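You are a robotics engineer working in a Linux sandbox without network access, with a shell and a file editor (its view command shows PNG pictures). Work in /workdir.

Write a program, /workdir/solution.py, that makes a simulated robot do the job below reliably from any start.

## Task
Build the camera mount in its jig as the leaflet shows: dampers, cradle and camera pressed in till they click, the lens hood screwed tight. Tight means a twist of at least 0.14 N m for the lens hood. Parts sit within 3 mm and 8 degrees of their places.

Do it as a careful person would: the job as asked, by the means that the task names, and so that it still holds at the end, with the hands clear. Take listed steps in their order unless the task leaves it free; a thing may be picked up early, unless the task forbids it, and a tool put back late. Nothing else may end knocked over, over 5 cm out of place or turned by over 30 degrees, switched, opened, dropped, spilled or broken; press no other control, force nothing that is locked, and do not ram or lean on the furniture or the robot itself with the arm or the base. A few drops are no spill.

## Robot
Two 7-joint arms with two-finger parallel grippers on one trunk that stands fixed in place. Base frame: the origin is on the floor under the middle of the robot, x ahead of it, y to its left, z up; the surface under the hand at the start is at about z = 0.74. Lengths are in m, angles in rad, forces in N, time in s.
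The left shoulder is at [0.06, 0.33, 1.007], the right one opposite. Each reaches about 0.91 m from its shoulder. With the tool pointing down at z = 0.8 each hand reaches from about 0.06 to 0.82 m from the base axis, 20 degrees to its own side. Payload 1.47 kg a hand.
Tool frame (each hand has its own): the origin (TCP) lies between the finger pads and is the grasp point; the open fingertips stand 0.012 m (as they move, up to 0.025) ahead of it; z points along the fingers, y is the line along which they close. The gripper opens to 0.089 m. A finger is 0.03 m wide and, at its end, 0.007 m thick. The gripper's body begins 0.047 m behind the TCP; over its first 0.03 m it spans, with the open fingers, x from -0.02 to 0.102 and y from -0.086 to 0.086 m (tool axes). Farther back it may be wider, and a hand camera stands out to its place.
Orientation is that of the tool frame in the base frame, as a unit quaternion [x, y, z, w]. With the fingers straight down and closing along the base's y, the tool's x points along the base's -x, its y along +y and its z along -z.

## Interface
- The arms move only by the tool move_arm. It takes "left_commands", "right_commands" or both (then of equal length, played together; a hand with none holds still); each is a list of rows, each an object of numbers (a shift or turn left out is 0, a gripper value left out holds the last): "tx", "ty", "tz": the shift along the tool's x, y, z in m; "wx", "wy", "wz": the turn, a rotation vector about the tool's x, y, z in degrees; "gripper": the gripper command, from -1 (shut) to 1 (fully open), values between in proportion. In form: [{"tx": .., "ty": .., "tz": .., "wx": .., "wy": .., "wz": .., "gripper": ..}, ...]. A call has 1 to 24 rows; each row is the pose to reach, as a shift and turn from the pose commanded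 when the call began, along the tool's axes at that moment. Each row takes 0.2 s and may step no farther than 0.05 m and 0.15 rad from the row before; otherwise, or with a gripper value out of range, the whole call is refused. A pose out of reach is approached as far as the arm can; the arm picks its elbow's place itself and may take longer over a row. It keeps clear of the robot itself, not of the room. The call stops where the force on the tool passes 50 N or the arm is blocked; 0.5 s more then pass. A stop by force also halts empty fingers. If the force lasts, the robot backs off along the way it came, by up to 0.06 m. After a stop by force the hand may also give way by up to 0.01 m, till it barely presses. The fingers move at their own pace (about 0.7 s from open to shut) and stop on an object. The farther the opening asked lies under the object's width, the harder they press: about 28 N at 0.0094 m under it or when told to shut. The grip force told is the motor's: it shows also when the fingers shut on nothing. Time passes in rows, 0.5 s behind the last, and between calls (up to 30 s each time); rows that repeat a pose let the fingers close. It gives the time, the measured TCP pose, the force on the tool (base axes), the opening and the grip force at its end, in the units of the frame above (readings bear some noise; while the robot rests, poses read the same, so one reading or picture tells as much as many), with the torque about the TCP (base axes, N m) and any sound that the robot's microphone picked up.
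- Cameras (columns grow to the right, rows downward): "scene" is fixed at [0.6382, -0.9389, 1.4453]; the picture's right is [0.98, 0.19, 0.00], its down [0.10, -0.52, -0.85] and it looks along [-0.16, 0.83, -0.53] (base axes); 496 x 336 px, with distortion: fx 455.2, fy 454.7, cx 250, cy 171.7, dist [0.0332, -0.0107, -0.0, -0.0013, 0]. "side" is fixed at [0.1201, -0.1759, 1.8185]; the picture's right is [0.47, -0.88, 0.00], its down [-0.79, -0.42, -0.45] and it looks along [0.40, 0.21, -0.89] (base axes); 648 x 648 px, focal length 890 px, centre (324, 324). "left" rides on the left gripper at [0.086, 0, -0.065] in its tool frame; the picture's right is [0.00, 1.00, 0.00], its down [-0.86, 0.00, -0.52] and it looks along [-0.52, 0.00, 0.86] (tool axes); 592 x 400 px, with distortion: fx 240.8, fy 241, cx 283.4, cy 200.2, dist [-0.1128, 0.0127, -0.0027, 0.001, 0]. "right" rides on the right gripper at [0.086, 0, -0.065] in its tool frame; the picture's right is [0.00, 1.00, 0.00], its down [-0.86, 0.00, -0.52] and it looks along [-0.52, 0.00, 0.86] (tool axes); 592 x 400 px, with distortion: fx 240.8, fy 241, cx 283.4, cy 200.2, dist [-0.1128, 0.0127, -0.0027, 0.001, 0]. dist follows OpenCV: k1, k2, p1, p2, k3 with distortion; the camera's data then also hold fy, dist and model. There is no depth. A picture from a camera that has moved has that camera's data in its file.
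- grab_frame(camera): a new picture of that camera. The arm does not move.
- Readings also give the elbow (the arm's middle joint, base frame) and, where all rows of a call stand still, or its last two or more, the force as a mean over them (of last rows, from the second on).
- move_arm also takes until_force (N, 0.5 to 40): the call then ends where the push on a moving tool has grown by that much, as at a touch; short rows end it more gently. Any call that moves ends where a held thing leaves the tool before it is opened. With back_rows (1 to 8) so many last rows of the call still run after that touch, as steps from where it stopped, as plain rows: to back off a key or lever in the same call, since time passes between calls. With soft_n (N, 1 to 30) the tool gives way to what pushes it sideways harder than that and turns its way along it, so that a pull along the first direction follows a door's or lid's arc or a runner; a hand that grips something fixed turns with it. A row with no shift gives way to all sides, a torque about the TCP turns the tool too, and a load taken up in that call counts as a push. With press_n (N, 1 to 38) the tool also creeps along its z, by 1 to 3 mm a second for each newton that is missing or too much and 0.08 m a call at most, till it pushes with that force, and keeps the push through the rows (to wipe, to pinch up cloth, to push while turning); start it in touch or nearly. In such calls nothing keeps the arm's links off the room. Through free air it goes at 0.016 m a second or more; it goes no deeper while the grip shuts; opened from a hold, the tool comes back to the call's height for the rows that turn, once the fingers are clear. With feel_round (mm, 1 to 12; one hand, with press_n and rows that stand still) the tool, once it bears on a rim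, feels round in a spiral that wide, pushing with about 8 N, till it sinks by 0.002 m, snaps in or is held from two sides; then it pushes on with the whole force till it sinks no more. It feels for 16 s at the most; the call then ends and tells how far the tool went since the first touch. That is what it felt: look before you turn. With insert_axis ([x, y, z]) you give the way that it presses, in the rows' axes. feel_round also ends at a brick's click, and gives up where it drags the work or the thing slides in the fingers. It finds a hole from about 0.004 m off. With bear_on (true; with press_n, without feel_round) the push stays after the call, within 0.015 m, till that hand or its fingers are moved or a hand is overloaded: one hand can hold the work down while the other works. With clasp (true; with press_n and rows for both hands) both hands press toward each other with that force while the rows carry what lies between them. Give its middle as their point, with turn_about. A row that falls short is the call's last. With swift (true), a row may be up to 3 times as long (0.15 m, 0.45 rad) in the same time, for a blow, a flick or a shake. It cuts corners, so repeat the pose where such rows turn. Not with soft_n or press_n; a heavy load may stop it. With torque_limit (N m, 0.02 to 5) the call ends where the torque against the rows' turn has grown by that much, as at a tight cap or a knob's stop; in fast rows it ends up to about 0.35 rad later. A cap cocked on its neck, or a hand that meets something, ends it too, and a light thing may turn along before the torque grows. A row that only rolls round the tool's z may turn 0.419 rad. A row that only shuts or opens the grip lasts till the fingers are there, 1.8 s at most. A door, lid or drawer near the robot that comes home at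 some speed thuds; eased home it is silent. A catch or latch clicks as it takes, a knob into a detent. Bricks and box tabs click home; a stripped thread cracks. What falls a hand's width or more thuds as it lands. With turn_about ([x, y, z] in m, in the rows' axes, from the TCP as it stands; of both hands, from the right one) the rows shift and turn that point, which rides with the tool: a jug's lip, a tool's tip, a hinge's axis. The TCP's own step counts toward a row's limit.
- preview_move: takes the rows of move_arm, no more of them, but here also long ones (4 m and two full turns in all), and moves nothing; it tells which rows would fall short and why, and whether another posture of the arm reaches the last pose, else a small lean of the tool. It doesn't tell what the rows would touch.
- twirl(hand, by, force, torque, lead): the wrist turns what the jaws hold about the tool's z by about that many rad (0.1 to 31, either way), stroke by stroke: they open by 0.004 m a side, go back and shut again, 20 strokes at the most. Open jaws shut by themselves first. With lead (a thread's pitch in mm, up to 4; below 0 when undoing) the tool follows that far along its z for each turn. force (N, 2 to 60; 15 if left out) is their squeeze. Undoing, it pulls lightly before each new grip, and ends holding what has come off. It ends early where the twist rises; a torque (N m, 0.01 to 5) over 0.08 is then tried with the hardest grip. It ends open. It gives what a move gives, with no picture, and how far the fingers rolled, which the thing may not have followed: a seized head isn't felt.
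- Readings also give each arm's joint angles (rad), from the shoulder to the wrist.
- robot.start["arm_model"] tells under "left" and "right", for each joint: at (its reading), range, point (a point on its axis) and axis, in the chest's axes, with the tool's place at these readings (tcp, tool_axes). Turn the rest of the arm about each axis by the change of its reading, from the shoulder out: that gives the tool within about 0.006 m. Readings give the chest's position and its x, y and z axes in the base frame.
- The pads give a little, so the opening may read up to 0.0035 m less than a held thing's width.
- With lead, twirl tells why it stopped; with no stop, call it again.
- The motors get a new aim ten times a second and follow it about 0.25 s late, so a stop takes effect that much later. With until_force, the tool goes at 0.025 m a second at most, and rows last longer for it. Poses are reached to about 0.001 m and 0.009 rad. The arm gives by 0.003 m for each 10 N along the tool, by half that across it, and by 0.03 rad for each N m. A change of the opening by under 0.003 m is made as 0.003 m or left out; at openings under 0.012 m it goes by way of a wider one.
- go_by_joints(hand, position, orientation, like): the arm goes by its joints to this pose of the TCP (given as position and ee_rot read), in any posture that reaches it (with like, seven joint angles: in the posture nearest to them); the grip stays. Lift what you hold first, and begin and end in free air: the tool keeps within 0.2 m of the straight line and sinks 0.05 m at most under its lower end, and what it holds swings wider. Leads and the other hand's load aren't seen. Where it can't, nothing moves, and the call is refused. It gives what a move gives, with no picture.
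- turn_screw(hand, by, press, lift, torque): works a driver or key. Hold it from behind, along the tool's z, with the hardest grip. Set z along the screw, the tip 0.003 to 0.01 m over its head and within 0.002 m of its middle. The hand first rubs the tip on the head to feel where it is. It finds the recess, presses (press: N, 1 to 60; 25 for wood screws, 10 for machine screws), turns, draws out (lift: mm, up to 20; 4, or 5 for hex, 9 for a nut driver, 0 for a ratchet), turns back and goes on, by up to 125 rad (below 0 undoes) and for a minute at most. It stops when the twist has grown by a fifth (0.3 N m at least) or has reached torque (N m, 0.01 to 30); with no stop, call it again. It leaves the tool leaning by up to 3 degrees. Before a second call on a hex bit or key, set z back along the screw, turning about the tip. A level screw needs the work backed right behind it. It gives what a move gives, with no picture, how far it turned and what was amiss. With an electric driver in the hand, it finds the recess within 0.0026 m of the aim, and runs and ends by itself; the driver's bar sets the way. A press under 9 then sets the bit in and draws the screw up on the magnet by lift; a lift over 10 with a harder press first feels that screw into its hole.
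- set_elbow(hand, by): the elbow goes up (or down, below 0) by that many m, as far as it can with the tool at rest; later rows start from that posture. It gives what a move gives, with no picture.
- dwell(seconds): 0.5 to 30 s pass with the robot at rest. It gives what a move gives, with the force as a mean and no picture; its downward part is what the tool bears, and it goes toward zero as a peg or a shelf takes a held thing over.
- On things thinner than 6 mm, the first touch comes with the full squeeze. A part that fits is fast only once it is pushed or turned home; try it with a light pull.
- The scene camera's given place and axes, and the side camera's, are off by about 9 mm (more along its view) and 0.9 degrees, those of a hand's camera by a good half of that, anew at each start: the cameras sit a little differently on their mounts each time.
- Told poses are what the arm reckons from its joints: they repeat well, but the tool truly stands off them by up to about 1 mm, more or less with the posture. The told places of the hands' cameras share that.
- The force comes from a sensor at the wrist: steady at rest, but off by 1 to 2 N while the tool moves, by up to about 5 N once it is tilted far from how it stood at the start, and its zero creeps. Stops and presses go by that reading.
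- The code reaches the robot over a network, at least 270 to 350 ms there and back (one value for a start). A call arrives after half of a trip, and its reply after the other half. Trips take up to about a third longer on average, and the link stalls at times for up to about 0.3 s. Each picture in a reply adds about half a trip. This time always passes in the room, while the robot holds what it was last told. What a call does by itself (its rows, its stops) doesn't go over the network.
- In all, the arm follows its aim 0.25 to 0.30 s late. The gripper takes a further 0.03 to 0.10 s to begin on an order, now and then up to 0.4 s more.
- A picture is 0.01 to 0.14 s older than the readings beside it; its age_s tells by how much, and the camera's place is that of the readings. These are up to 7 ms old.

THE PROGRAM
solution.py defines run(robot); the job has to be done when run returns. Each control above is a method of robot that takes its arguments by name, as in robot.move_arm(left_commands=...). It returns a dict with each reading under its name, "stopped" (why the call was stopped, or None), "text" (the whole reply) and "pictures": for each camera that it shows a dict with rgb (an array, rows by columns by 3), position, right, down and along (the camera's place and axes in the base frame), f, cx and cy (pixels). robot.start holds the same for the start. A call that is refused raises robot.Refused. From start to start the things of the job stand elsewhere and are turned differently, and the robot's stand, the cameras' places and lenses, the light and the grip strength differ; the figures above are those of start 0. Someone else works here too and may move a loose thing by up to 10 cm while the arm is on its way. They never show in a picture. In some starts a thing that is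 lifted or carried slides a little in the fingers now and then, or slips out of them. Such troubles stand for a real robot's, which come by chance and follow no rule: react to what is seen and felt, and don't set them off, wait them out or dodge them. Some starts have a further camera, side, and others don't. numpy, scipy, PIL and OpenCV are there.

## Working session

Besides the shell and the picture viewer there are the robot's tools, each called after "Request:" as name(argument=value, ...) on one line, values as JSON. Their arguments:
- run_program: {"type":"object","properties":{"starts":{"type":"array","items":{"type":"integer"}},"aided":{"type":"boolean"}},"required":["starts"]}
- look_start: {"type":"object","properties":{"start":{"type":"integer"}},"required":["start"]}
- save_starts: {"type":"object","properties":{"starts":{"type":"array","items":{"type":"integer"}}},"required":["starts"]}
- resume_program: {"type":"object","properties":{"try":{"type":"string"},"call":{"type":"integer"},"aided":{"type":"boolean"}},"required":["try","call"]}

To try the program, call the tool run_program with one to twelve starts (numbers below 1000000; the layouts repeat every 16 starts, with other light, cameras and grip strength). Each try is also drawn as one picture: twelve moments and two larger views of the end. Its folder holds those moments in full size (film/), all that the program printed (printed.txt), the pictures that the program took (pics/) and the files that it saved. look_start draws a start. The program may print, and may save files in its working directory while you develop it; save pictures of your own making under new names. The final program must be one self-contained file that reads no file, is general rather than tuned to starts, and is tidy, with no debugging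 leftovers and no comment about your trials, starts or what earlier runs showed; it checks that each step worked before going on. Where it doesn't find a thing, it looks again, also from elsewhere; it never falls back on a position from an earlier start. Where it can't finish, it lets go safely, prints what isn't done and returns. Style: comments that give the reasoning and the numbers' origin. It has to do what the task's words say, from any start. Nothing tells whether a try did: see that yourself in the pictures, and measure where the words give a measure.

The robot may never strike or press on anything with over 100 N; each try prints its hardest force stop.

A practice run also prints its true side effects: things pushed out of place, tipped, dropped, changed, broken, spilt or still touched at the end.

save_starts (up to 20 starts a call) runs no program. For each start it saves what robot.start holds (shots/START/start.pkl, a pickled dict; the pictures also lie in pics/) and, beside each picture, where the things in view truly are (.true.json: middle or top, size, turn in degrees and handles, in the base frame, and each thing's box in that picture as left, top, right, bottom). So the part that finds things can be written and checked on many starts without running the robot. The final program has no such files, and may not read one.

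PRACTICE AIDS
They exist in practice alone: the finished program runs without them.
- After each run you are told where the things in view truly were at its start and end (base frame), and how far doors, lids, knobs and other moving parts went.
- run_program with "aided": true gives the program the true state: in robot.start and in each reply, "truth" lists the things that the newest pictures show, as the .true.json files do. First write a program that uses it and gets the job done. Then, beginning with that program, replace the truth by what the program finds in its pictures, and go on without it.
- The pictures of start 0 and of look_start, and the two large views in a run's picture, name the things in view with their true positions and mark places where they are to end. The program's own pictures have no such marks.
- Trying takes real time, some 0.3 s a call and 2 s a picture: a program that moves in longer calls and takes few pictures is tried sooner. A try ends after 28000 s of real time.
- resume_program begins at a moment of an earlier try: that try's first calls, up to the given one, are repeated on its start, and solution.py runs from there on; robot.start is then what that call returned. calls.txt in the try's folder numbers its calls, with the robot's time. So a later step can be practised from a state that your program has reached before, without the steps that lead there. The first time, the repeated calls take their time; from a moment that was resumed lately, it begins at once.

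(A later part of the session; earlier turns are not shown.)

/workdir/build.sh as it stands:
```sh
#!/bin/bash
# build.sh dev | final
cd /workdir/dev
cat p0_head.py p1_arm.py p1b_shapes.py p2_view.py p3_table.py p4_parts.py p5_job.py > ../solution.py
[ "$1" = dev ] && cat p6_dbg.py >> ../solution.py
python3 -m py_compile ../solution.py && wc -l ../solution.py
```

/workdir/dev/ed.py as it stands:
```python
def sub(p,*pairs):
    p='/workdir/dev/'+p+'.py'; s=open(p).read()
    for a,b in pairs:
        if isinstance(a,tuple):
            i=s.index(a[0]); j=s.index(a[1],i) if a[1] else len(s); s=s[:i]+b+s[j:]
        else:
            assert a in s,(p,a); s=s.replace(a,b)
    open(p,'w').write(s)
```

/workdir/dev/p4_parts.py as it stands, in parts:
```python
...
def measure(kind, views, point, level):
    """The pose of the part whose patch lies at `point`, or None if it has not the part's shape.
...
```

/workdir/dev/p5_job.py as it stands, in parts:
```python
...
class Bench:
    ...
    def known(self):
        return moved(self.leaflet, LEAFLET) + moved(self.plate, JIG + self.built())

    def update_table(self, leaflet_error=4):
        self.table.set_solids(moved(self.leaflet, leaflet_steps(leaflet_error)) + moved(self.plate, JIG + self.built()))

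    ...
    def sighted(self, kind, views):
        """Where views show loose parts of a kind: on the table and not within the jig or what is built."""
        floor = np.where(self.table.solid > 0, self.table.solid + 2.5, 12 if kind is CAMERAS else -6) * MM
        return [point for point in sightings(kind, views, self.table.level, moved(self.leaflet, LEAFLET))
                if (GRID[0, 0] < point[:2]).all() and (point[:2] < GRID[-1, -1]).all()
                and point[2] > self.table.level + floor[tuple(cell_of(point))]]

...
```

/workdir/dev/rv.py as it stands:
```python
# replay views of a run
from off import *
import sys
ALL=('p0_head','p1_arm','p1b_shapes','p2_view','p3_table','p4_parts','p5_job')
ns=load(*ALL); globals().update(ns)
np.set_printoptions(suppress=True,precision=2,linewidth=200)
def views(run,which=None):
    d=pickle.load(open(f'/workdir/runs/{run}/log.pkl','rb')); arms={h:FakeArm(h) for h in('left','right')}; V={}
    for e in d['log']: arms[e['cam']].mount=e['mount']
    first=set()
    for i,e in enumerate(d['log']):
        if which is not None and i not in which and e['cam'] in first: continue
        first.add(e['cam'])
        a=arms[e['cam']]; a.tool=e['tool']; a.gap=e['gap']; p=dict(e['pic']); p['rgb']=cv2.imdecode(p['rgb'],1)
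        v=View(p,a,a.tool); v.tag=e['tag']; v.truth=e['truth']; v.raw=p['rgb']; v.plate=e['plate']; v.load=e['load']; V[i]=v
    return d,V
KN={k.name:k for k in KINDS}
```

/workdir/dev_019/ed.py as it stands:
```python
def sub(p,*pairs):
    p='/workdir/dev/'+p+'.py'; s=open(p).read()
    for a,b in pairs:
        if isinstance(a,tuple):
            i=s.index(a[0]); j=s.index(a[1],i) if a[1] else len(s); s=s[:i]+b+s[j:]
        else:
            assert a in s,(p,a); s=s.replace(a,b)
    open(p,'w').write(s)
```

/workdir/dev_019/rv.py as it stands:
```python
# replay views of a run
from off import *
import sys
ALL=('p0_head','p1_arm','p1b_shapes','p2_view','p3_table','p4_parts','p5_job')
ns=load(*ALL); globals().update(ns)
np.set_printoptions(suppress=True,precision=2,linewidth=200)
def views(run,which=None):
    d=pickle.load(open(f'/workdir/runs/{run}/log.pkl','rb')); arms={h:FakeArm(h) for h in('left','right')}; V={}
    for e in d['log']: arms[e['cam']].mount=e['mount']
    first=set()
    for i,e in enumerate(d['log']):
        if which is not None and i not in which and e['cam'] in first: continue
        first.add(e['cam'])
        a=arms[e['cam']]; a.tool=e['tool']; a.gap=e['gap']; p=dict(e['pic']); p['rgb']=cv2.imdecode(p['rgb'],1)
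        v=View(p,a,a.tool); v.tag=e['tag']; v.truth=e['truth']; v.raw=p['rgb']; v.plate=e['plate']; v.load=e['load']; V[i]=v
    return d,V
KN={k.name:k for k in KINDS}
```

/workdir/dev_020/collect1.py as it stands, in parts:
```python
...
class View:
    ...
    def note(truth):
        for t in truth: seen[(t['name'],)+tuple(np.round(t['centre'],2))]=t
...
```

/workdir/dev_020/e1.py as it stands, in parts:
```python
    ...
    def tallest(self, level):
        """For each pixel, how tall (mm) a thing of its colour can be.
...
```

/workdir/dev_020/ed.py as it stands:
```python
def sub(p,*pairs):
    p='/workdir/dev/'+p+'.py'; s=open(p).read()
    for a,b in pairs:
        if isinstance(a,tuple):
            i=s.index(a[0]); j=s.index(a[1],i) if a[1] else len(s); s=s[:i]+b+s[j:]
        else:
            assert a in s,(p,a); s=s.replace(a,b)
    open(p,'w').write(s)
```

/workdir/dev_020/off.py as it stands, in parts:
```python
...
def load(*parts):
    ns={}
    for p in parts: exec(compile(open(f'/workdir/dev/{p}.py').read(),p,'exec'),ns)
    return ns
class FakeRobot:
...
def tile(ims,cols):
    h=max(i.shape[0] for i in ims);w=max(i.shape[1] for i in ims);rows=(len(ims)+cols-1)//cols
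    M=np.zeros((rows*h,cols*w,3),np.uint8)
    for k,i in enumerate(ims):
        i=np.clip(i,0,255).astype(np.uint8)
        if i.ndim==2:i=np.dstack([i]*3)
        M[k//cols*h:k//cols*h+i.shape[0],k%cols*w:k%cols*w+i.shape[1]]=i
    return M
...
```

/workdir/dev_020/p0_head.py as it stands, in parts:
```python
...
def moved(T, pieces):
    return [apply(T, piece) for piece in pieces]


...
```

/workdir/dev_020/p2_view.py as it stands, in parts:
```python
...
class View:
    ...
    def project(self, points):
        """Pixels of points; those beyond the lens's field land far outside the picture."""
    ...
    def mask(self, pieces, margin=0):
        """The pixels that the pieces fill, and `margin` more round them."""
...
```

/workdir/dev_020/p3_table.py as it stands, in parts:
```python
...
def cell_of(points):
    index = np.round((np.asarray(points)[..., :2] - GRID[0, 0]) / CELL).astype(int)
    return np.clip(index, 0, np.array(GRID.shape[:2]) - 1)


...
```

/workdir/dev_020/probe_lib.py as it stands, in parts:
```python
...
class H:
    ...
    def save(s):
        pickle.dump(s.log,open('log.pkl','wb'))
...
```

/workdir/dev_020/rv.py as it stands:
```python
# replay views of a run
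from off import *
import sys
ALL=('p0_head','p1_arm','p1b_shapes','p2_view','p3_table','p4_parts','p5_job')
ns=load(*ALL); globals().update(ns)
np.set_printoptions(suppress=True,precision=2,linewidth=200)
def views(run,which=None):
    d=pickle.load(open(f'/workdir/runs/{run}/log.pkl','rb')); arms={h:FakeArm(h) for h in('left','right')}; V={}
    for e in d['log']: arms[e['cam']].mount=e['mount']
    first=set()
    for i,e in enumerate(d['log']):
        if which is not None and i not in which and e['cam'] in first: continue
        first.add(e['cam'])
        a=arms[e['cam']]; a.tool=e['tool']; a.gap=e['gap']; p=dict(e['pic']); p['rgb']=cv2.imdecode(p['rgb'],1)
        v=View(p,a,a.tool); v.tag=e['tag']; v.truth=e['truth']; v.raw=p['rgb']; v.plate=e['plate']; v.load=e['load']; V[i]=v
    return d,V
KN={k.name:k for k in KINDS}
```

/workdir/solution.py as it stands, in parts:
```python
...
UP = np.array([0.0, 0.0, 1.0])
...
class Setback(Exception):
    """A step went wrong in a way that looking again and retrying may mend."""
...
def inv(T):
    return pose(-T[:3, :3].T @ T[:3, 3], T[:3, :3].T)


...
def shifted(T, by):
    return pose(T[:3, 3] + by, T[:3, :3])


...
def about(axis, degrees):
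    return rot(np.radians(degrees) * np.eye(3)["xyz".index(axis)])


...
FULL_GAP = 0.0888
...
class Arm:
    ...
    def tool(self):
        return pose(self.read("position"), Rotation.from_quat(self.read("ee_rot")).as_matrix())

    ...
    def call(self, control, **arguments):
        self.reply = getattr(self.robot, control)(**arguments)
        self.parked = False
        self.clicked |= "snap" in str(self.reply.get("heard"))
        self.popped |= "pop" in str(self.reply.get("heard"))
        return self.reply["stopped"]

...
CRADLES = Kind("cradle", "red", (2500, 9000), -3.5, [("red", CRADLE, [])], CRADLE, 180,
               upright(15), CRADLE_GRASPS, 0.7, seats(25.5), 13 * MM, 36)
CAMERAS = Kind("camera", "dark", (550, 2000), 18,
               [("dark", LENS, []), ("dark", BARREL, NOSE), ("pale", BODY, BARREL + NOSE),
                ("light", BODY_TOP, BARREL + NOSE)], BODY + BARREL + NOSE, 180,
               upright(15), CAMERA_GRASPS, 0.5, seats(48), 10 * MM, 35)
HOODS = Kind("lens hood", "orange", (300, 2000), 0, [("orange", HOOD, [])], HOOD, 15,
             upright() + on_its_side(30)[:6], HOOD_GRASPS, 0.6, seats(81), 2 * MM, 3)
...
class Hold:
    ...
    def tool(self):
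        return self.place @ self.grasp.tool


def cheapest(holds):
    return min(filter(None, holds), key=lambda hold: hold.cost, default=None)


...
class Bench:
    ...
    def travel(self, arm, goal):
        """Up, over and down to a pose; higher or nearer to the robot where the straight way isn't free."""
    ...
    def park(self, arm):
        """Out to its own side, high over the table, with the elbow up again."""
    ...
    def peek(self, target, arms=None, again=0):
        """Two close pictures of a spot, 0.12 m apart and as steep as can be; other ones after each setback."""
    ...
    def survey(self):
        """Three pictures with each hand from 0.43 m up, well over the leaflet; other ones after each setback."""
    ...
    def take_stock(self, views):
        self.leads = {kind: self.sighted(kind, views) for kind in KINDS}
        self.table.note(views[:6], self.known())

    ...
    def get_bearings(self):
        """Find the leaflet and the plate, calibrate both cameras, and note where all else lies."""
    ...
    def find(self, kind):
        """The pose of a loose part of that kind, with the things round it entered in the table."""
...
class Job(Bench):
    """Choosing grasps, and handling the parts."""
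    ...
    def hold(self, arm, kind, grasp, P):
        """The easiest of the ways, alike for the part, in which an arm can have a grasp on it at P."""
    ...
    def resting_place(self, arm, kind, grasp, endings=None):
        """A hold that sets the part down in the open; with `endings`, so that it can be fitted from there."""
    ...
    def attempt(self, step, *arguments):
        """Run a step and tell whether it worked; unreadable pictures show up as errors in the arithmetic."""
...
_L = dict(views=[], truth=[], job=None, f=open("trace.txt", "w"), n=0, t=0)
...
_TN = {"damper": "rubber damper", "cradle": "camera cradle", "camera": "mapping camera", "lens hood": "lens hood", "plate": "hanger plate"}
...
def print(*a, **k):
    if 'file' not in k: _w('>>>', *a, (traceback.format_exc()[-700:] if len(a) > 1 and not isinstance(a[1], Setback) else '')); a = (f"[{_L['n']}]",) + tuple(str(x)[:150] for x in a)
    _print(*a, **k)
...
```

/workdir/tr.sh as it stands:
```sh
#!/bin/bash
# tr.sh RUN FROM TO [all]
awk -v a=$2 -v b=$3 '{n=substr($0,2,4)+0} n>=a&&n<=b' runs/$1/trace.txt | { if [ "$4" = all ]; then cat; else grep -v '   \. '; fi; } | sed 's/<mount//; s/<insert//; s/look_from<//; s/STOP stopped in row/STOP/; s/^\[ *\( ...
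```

View /tmp/a.png

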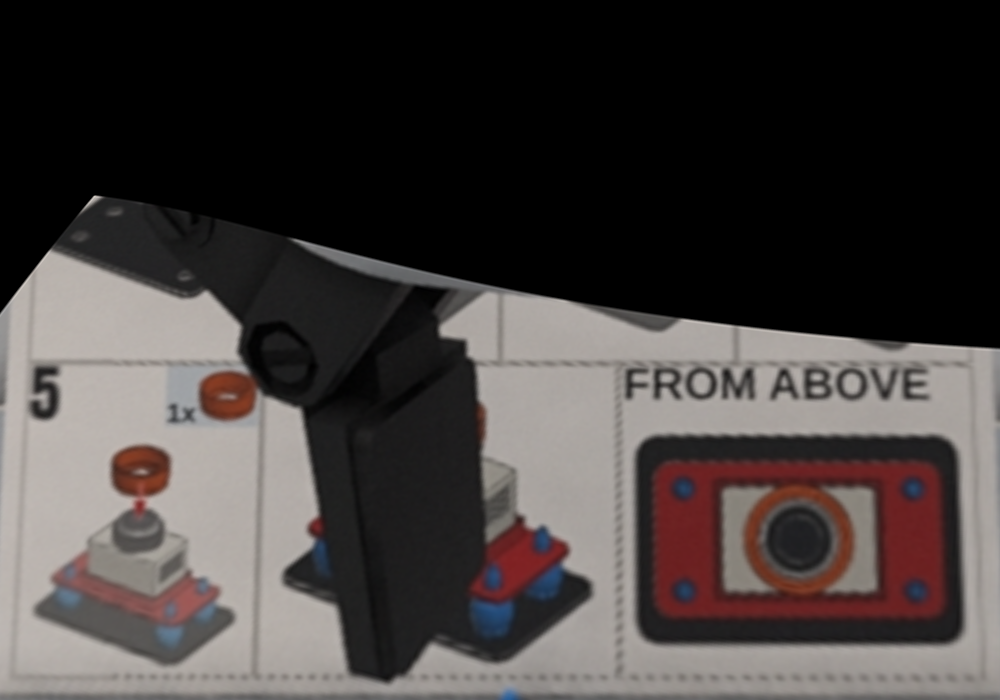

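```bash
cd /workdir; cp solution.py /tmp/sol_021.py; cat > dev/probe4.py <<'E'

# ---- DEV probe: drop parts while carrying and see how they land
def _drop(job, kind, rng):
    P = job.find(kind)
    picks = [job.hold(arm, kind, g, P) for arm in job.arms.values() for g in kind.grasps]
    pick = cheapest(picks)
    if pick is None: raise Setback('no pick')
    place = job.resting_place(pick.arm, kind, pick.grasp)
    job.pick(pick); arm = pick.arm
    goal = shifted(place.place @ inv(arm.load.place), UP * rng.uniform(0.062, 0.11))
    way = about('z', rng.uniform(-50, 50)) @ [1, 0, 0]
    job.travel(arm, shifted(goal, -way * 0.05))
    by = arm.tool[:3, :3].T @ way
    g = float(2 * (arm.gap + 0.008) / FULL_GAP - 1)
    rows = [dict(tx=float(by[0] * s), ty=float(by[1] * s), tz=float(by[2] * s), wy=float(w), **({'gripper': g} if i >= 1 else {}))
            for i, (s, w) in enumerate(zip((0.012, 0.035, 0.065, 0.095, 0.11), np.arange(5) * rng.uniform(-5, 5)))]
    arm.call('move_arm', **{arm.name + '_commands': rows}); arm.load = None
    arm.call('dwell', seconds=2)
    job.park(arm)
    views = job.survey()
    T = None
    for e in _L['views'][-6:]:
        T = next((t for t in e['truth'] if t['name'] == _TN[kind.name]), T)
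    print('LANDED', kind.name, T and (T['centre'], T['tilt'], T['yaw']))
    job.take_stock(views)
    if T and T['tilt'] > 20:
        for again in range(3):
            job.peek(np.array(T['centre']), None, again)
        return False
    return True
def _run(robot):
    job = Job(robot); job.get_bearings(); rng = np.random.default_rng(int(abs(robot.start['left_position'][0]) * 1e6))
    for kind in (CAMERAS, HOODS, CRADLES):
        for n in range(2 if kind is CRADLES else 4):
            try:
                if not _drop(job, kind, rng): break
            except (Setback, robot.Refused, AttributeError) as e:
                print('Setback', e); job.attempt(job.recover); job.take_stock(job.survey()); break
E
./build.sh dev; cat dev/probe4.py >> solution.py
```

```text
1607 ../solution.py
```

Request:
run_program(starts=[1,3,5,8,10,12], aided=true)

```text
start 1: the program ran to its end; ended at 579 s after 297 calls; force stops 0; side effects: none; picture: runs/022_start1/film.png
truly, at the start (base frame, m): rubber damper middle [0.668, 0.106, 0.76], turned 142.0 degrees; rubber damper middle [0.706, 0.193, 0.76], turned 47.0 degrees; rubber damper middle [0.367, 0.21, 0.76], turned -129.0 degrees; rubber damper middle [0.469, 0.148, 0.76], turned 90.0 degrees; camera cradle middle [0.411, -0.064, 0.747], turned 31.0 degrees; mapping camera middle [0.635, -0.043, 0.766], turned 118.0 degrees; lens hood middle [0.442, 0.082, 0.749], turned -61.0 degrees; damper holder middle [0.565, 0.295, 0.747], turned -90.0 degrees; hanger plate middle [0.58, 0.09, 0.764], turned -90.0 degrees; cradle rest middle [0.55, -0.1, 0.747], turned -90.0 degrees
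truly, at the end (base frame, m): rubber damper middle [0.668, 0.106, 0.76], turned 142.0 degrees; rubber damper middle [0.706, 0.193, 0.76], turned 47.0 degrees; rubber damper middle [0.367, 0.21, 0.76], turned -129.0 degrees; rubber damper middle [0.469, 0.148, 0.76], turned 90.0 degrees; camera cradle middle [0.4, -0.051, 0.747], turned 30.0 degrees; mapping camera middle [0.621, -0.073, 0.766], turned -150.0 degrees; lens hood middle [0.504, 0.022, 0.753], turned -152.0 degrees; cradle rest middle [0.55, -0.1, 0.747], turned -90.0 degrees; hanger plate middle [0.58, 0.09, 0.764], turned -90.0 degrees
[80] LANDED camera ([0.394, -0.168, 0.766], 0, 116.0)
[116] LANDED camera ([0.623, -0.08, 0.766], 0, -152.0)
[149] LANDED camera ([0.644, -0.071, 0.766], 0, -176.0)
[183] LANDED camera ([0.621, -0.073, 0.766], 0, -150.0)
[216] LANDED lens hood ([0.504, 0.022, 0.753], 168, -152.0)
[265] LANDED cradle ([0.409, -0.042, 0.747], 0, 26.0)
[297] LANDED cradle ([0.4, -0.051, 0.747], 0, 30.0)
[297] sim 578 s, cpu 44 s, 92 views

start 3: the program ran to its end; ended at 514 s after 252 calls; force stops 0; side effects: none; picture: runs/022_start3/film.png
truly, at the start (base frame, m): rubber damper middle [0.667, 0.042, 0.76], turned -12.0 degrees; rubber damper middle [0.701, -0.109, 0.76], turned 90.0 degrees; rubber damper middle [0.558, 0.197, 0.76], turned 61.0 degrees; rubber damper middle [0.467, -0.041, 0.76], turned -52.0 degrees; camera cradle middle [0.543, -0.256, 0.76], turned -158.0 degrees; mapping camera middle [0.695, -0.176, 0.766], turned 28.0 degrees; lens hood middle [0.676, -0.269, 0.749], turned 30.0 degrees; cradle rest middle [0.565, -0.287, 0.747], turned -85.0 degrees; hanger plate middle [0.58, -0.11, 0.764], turned -90.0 degrees; damper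 holder middle [0.565, 0.095, 0.747], turned -90.0 degrees
truly, at the end (base frame, m): rubber damper middle [0.667, 0.042, 0.76], turned -12.0 degrees; rubber damper middle [0.701, -0.109, 0.76], turned 90.0 degrees; rubber damper middle [0.558, 0.197, 0.76], turned 61.0 degrees; rubber damper middle [0.467, -0.041, 0.76], turned -52.0 degrees; camera cradle middle [0.543, -0.256, 0.76], turned -158.0 degrees; mapping camera middle [0.356, 0.057, 0.76], turned 60.0 degrees; lens hood middle [0.44, 0.008, 0.749], turned 47.0 degrees; hanger plate middle [0.58, -0.11, 0.764], turned -90.0 degrees; damper holder middle [0.565, 0.095, 0.747], turned -90.0 degrees; cradle rest middle [0.565, -0.287, 0.747], turned -85.0 degrees; mount leaflet middle [0.875, -0.101, 0.873], turned -94.0 degrees
[75] LANDED camera ([0.356, 0.057, 0.76], 90, 60.0)
[124] LANDED lens hood ([0.446, 0.048, 0.749], 0, 29.0)
[159] LANDED lens hood ([0.445, -0.005, 0.749], 0, 31.0)
[196] LANDED lens hood ([0.446, 0.02, 0.749], 0, 44.0)
[232] LANDED lens hood ([0.44, 0.008, 0.749], 0, 47.0)
[236] Setback no pick
[252] sim 513 s, cpu 34 s, 80 views

start 5: the program ran to its end; ended at 566 s after 273 calls; force stops 0; side effects: none; picture: runs/022_start5/film.png
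truly, at the start (base frame, m): rubber damper middle [0.734, -0.183, 0.76], turned 153.0 degrees; rubber damper middle [0.657, -0.18, 0.76], turned -96.0 degrees; rubber damper middle [0.707, 0.2, 0.76], turned 80.0 degrees; rubber damper middle [0.55, -0.184, 0.76], turned 9.0 degrees; camera cradle middle [0.497, 0.006, 0.747], turned 25.0 degrees; mapping camera middle [0.685, -0.252, 0.766], turned -40.0 degrees; lens hood middle [0.771, -0.003, 0.749], turned -31.0 degrees; cradle rest middle [0.6, -0.25, 0.747], turned -90.0 degrees; hanger plate middle [0.63, -0.06, 0.764], turned -90.0 degrees; damper holder middle [0.615, 0.145, 0.747], turned -90.0 degrees
truly, at the end (base frame, m): rubber damper middle [0.734, -0.183, 0.76], turned 153.0 degrees; rubber damper middle [0.657, -0.18, 0.76], turned -96.0 degrees; rubber damper middle [0.707, 0.2, 0.76], turned 80.0 degrees; rubber damper middle [0.55, -0.184, 0.76], turned 9.0 degrees; camera cradle middle [0.443, 0.035, 0.747], turned -31.0 degrees; mapping camera middle [0.692, -0.326, 0.766], turned -33.0 degrees; lens hood middle [0.508, -0.096, 0.749], turned 107.0 degrees; hanger plate middle [0.63, -0.06, 0.764], turned -90.0 degrees; cradle rest middle [0.6, -0.25, 0.747], turned -90.0 degrees; damper holder middle [0.615, 0.145, 0.747], turned -90.0 degrees
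[50] Setback the camera is not where it was
[102] LANDED lens hood ([0.484, -0.071, 0.749], 0, -70.0)
[133] LANDED lens hood ([0.499, -0.085, 0.749], 0, -150.0)
[165] LANDED lens hood ([0.49, -0.059, 0.749], 0, -134.0)
[199] LANDED lens hood ([0.508, -0.096, 0.749], 0, 107.0)
[237] LANDED cradle ([0.452, 0.042, 0.747], 0, 29.0)
[273] LANDED cradle ([0.443, 0.035, 0.747], 0, -31.0)
[273] sim 565 s, cpu 35 s, 85 views

start 8: the program ran to its end; ended at 583 s after 287 calls; force stops 0; side effects: none; picture: runs/022_start8/film.png
truly, at the start (base frame, m): rubber damper middle [0.736, -0.131, 0.76], turned 73.0 degrees; rubber damper middle [0.73, -0.195, 0.76], turned -127.0 degrees; rubber damper middle [0.725, -0.085, 0.76], turned 39.0 degrees; rubber damper middle [0.749, -0.026, 0.76], turned 48.0 degrees; camera cradle middle [0.45, -0.124, 0.747], turned -151.0 degrees; mapping camera middle [0.702, -0.36, 0.766], turned 149.0 degrees; lens hood middle [0.494, 0.102, 0.749], turned -147.0 degrees; damper holder middle [0.615, 0.095, 0.747], turned -90.0 degrees; cradle rest middle [0.6, -0.3, 0.747], turned -90.0 degrees; hanger plate middle [0.63, -0.11, 0.764], turned -90.0 degrees
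truly, at the end (base frame, m): rubber damper middle [0.736, -0.131, 0.76], turned 73.0 degrees; rubber damper middle [0.73, -0.195, 0.76], turned -127.0 degrees; rubber damper middle [0.725, -0.085, 0.76], turned 39.0 degrees; rubber damper middle [0.749, -0.026, 0.76], turned 48.0 degrees; camera cradle middle [0.451, -0.125, 0.747], turned -151.0 degrees; mapping camera middle [0.482, -0.038, 0.766], turned -149.0 degrees; lens hood middle [0.475, 0.029, 0.749], turned 156.0 degrees; hanger plate middle [0.63, -0.11, 0.764], turned -90.0 degrees; damper holder middle [0.615, 0.095, 0.747], turned -90.0 degrees; cradle rest middle [0.6, -0.3, 0.747], turned -90.0 degrees
[80] LANDED camera ([0.463, 0.016, 0.766], 0, -149.0)
[92] Setback the camera is not where it was
[147] LANDED lens hood ([0.469, 0.07, 0.749], 0, -166.0)
[182] LANDED lens hood ([0.481, 0.017, 0.749], 0, 150.0)
[220] LANDED lens hood ([0.463, 0.082, 0.749], 0, -164.0)
[255] LANDED lens hood ([0.475, 0.029, 0.749], 0, 156.0)
[268] Setback the right arm was stopped (stopped in row 3 (right hand): the held thing left the tool; the commanded pose is now the measured one)
[287] sim 582 s, cpu 38 s, 85 views

start 10: the program ran to its end; ended at 356 s after 173 calls; force stops 0; side effects: none; picture: runs/022_start10/film.png
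truly, at the start (base frame, m): rubber damper middle [0.44, 0.231, 0.76], turned -40.0 degrees; rubber damper middle [0.471, 0.074, 0.76], turned -103.0 degrees; rubber damper middle [0.437, 0.008, 0.76], turned 154.0 degrees; rubber damper middle [0.483, -0.08, 0.76], turned -59.0 degrees; camera cradle middle [0.553, -0.224, 0.757], turned -142.0 degrees; mapping camera middle [0.674, -0.311, 0.766], turned 149.0 degrees; lens hood middle [0.696, 0.147, 0.749], turned -144.0 degrees; damper holder middle [0.565, 0.195, 0.747], turned -90.0 degrees; hanger plate middle [0.58, -0.01, 0.764], turned -90.0 degrees
truly, at the end (base frame, m): rubber damper middle [0.44, 0.231, 0.76], turned -40.0 degrees; rubber damper middle [0.471, 0.074, 0.76], turned -103.0 degrees; rubber damper middle [0.437, 0.008, 0.76], turned 154.0 degrees; rubber damper middle [0.483, -0.08, 0.76], turned -59.0 degrees; camera cradle middle [0.376, -0.156, 0.747], turned -149.0 degrees; mapping camera middle [0.662, -0.297, 0.766], turned 148.0 degrees; lens hood middle [0.655, 0.18, 0.749], turned -147.0 degrees; hanger plate middle [0.58, -0.01, 0.764], turned -90.0 degrees; cradle rest middle [0.566, -0.166, 0.747], turned -115.0 degrees; damper holder middle [0.565, 0.195, 0.747], turned -90.0 degrees; mount leaflet middle [0.88, 0.039, 0.873], turned -95.0 degrees
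[59] Setback the right arm was stopped (stopped in row 3 (right hand): the held thing left the tool; the commanded pose is now the measured one)
[88] Setback the lens hood is not where it was
[140] LANDED cradle ([0.374, -0.138, 0.747], 0, -152.0)
[173] LANDED cradle ([0.376, -0.156, 0.747], 0, -149.0)
[173] sim 355 s, cpu 24 s, 56 views

start 12: the program ran to its end; ended at 637 s after 323 calls; force stops 0; side effects: none; picture: runs/022_start12/film.png
truly, at the start (base frame, m): rubber damper middle [0.666, 0.096, 0.749], turned -119.0 degrees; rubber damper middle [0.491, 0.304, 0.76], turned 43.0 degrees; rubber damper middle [0.441, -0.038, 0.76], turned 40.0 degrees; rubber damper middle [0.723, 0.01, 0.76], turned 128.0 degrees; camera cradle middle [0.687, -0.24, 0.747], turned -3.0 degrees; mapping camera middle [0.675, -0.386, 0.766], turned 16.0 degrees; lens hood middle [0.485, 0.032, 0.749], turned -63.0 degrees; damper holder middle [0.601, 0.133, 0.747], turned -118.0 degrees; hanger plate middle [0.58, -0.06, 0.764], turned -90.0 degrees
truly, at the end (base frame, m): rubber damper middle [0.666, 0.096, 0.749], turned -119.0 degrees; rubber damper middle [0.491, 0.304, 0.76], turned 43.0 degrees; rubber damper middle [0.441, -0.038, 0.76], turned 40.0 degrees; rubber damper middle [0.723, 0.01, 0.76], turned 128.0 degrees; camera cradle middle [0.419, 0.152, 0.747], turned -31.0 degrees; mapping camera middle [0.428, -0.109, 0.766], turned 23.0 degrees; lens hood middle [0.422, 0.031, 0.749], turned -133.0 degrees; hanger plate middle [0.58, -0.06, 0.764], turned -90.0 degrees; cradle rest middle [0.55, -0.25, 0.747], turned -90.0 degrees; damper holder middle [0.601, 0.133, 0.747], turned -118.0 degrees; mount leaflet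 middle [0.89, -0.017, 0.873], turned -80.0 degrees
[76] LANDED camera ([0.431, -0.142, 0.766], 0, 28.0)
[110] LANDED camera ([0.424, -0.115, 0.766], 0, 30.0)
[122] Setback the right arm was stopped (stopped in row 3 (right hand): the held thing left the tool; the commanded pose is now the measured one)
[177] LANDED lens hood ([0.445, 0.032, 0.749], 0, -89.0)
[212] LANDED lens hood ([0.447, 0.001, 0.749], 0, -105.0)
[232] Setback the right arm was stopped (stopped in row 5 (right hand): the held thing left the tool; the commanded pose is now the measured one)
[287] LANDED cradle ([0.431, 0.118, 0.747], 0, 59.0)
[323] LANDED cradle ([0.419, 0.152, 0.747], 0, -31.0)
[323] sim 636 s, cpu 44 s, 96 views
```

```bash
cd /workdir; W=190 ./tr.sh 022_start3 232 240; W=190 ./tr.sh 020_start19 175 215 | grep -E "FOUND|PICK"; cat dev/t6.py | head -30
```

```text
232 view 71 survey<_drop
232 >>> LANDED lens hood ([0.44, 0.008, 0.749], 0, 47.0) NoneType: None
232 STOCK level 740.5 {'damper': [[700.0, -108.0, 762.0], [665.0, 43.0, 762.0], [466.0, -40.0, 765.0], [557.0, 196.0, 765.0]], 'cradle': [[542.0, -255.0, 761.0]], 'camera': [], 'lens hood': 
234 view 72 peek<find<_drop
236 view 73 peek<find<_drop
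236 FOUND cradle at [543.7 -256.7 762. ] tilt 0.8 ERR [0.7 -0.7 2. ] truetilt 0 yaw -0.5
236 >>> Setback no pick 
194 FOUND cradle at [542.7 -256.8 762.3] tilt 0.0 ERR [-0.3 -0.8 2.3] truetilt 0 yaw -0.5
198 PICK right cradle grasp 0 fit cost 5.9 roll 13 lean 0
from rv import *
from t2 import hmap
ims=[]
for run in ('019_start8','019_start3','019_start10','019_start12','019_start4','019_start1'):
    d,V=views(run,list(range(6)))
    t=Table(); t.level=d['level']; known=moved(d['leaflet'],LEAFLET)+moved(d['plate'],JIG); t.set_solids(moved(d['leaflet'],leaflet_steps(4))+moved(d['plate'],JIG))
    t.note([V[i] for i in range(6)],known)
    w=t.heights[::-1,::-1]; im=cv2.applyColorMap(np.clip(w*4.5,0,255).astype(np.uint8),cv2.COLORMAP_JET)[...,::-1].copy(); im[w==0]=255
    ims.append(cv2.resize(im,None,fx=.8,fy=.8,interpolation=cv2.INTER_NEAREST)); print(d['leaflet'][:3,3], t.solid[tuple(cell_of([0.79,-0.36]))])
save(tile(ims,3))
```

```bash
cd /workdir/dev; cat >> rv.py <<'E'
def job_of(run,d,V):
    n=int(run.split('start')[1]); r=FakeRobot(n%16); r.Refused=KeyError; j=Job(r)
    j.plate=j.jig=d['plate']; j.leaflet=d['leaflet']; j.table.level=d['level']; j.update_table()
    for v in V.values(): j.arms[v.arm.name].mount=v.arm.mount
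    return j
def hpic(t,c,n=50,k=5):
    i,j=cell_of(c); w=t.heights[i-n:i+n,j-n:j+n][::-1,::-1]
    im=cv2.applyColorMap(np.clip(w*4.5,0,255).astype(np.uint8),cv2.COLORMAP_JET)[...,::-1].copy(); im[w==0]=255
    return cv2.resize(im,None,fx=k,fy=k,interpolation=cv2.INTER_NEAREST)
E
python3 - <<'E'
from rv import *
run='022_start3'; d,V=views(run,list(range(66,74))); j=job_of(run,d,V)
j.take_stock([V[i] for i in range(66,72)]); vs=[V[72],V[73]]
pt=j.sighted(CRADLES,vs)[0]; P=measure(CRADLES,vs,pt,d['level']); a=hpic(j.table,P[:3,3],40)
j.table.note(vs,j.known(),P[:3,3],moved(P,CRADLES.solid)); b=hpic(j.table,P[:3,3],40)
print([h and h.cost for arm in j.arms.values() for g in CRADLES.grasps for h in [j.hold(arm,CRADLES,g,P)]])
def crop(v,im):
    u=v.project(P[:3,3]).astype(int); return cv2.resize(np.pad(im,((100,100),(100,100))+((0,0),)*(im.ndim-2))[u[1]:u[1]+200,u[0]:u[0]+200],(400,400),interpolation=cv2.INTER_NEAREST)
save(tile([a,crop(vs[0],vs[0].raw),crop(vs[1],vs[1].raw),b]+[crop(v,np.where(v.mask(moved(P,CRADLES.solid),4),60,v.tallest(d['level']))*4) for v in vs],3))
E
```

```text
[None, None, None, None, None, None, None, None, None, None]
```

View /tmp/a.png

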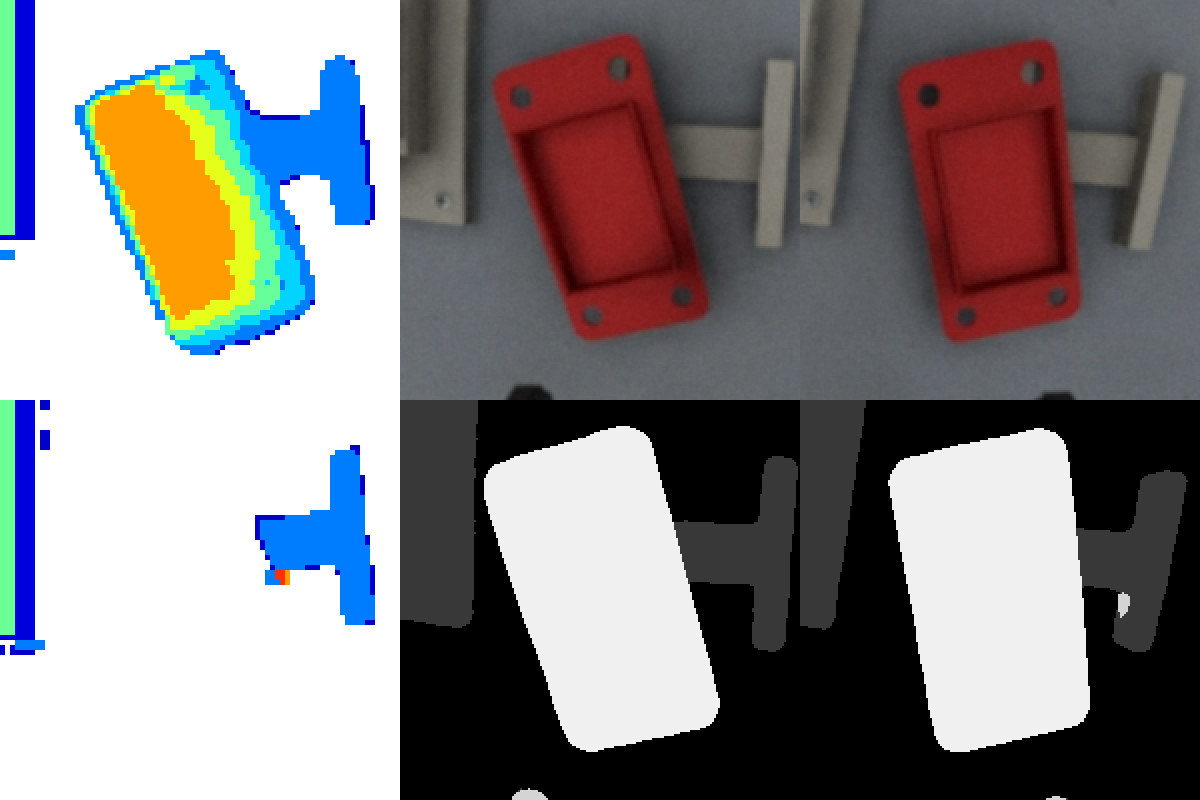

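```bash
cd /workdir/dev; python3 - <<'E'
from ed import sub
sub('p3_table',('''            new = np.where(taken & ((tall.count(0) > 1) | (old > height)), height + 1, new)
''','''            witnesses = (tall < 99).filled(False).sum(0)
            new = np.where(taken & ((witnesses > 1) | (old > height)), height + 1, new)
'''))
E
python3 - <<'E'
from rv import *
run='022_start3'; d,V=views(run,list(range(66,74))); j=job_of(run,d,V)
j.take_stock([V[i] for i in range(66,72)]); vs=[V[72],V[73]]
pt=j.sighted(CRADLES,vs)[0]; P=measure(CRADLES,vs,pt,d['level'])
j.table.note(vs,j.known(),P[:3,3],moved(P,CRADLES.solid))
print([h and h.cost for arm in j.arms.values() for g in CRADLES.grasps for h in [j.hold(arm,CRADLES,g,P)]])
E
cd ..; ./build.sh dev
```

```text
[None, None, None, None, None, np.float64(3.6488293129290224), np.float64(5.649173848100776), np.float64(5.648562043669766), None, np.float64(7.648322198422416)]
1608 ../solution.py
```

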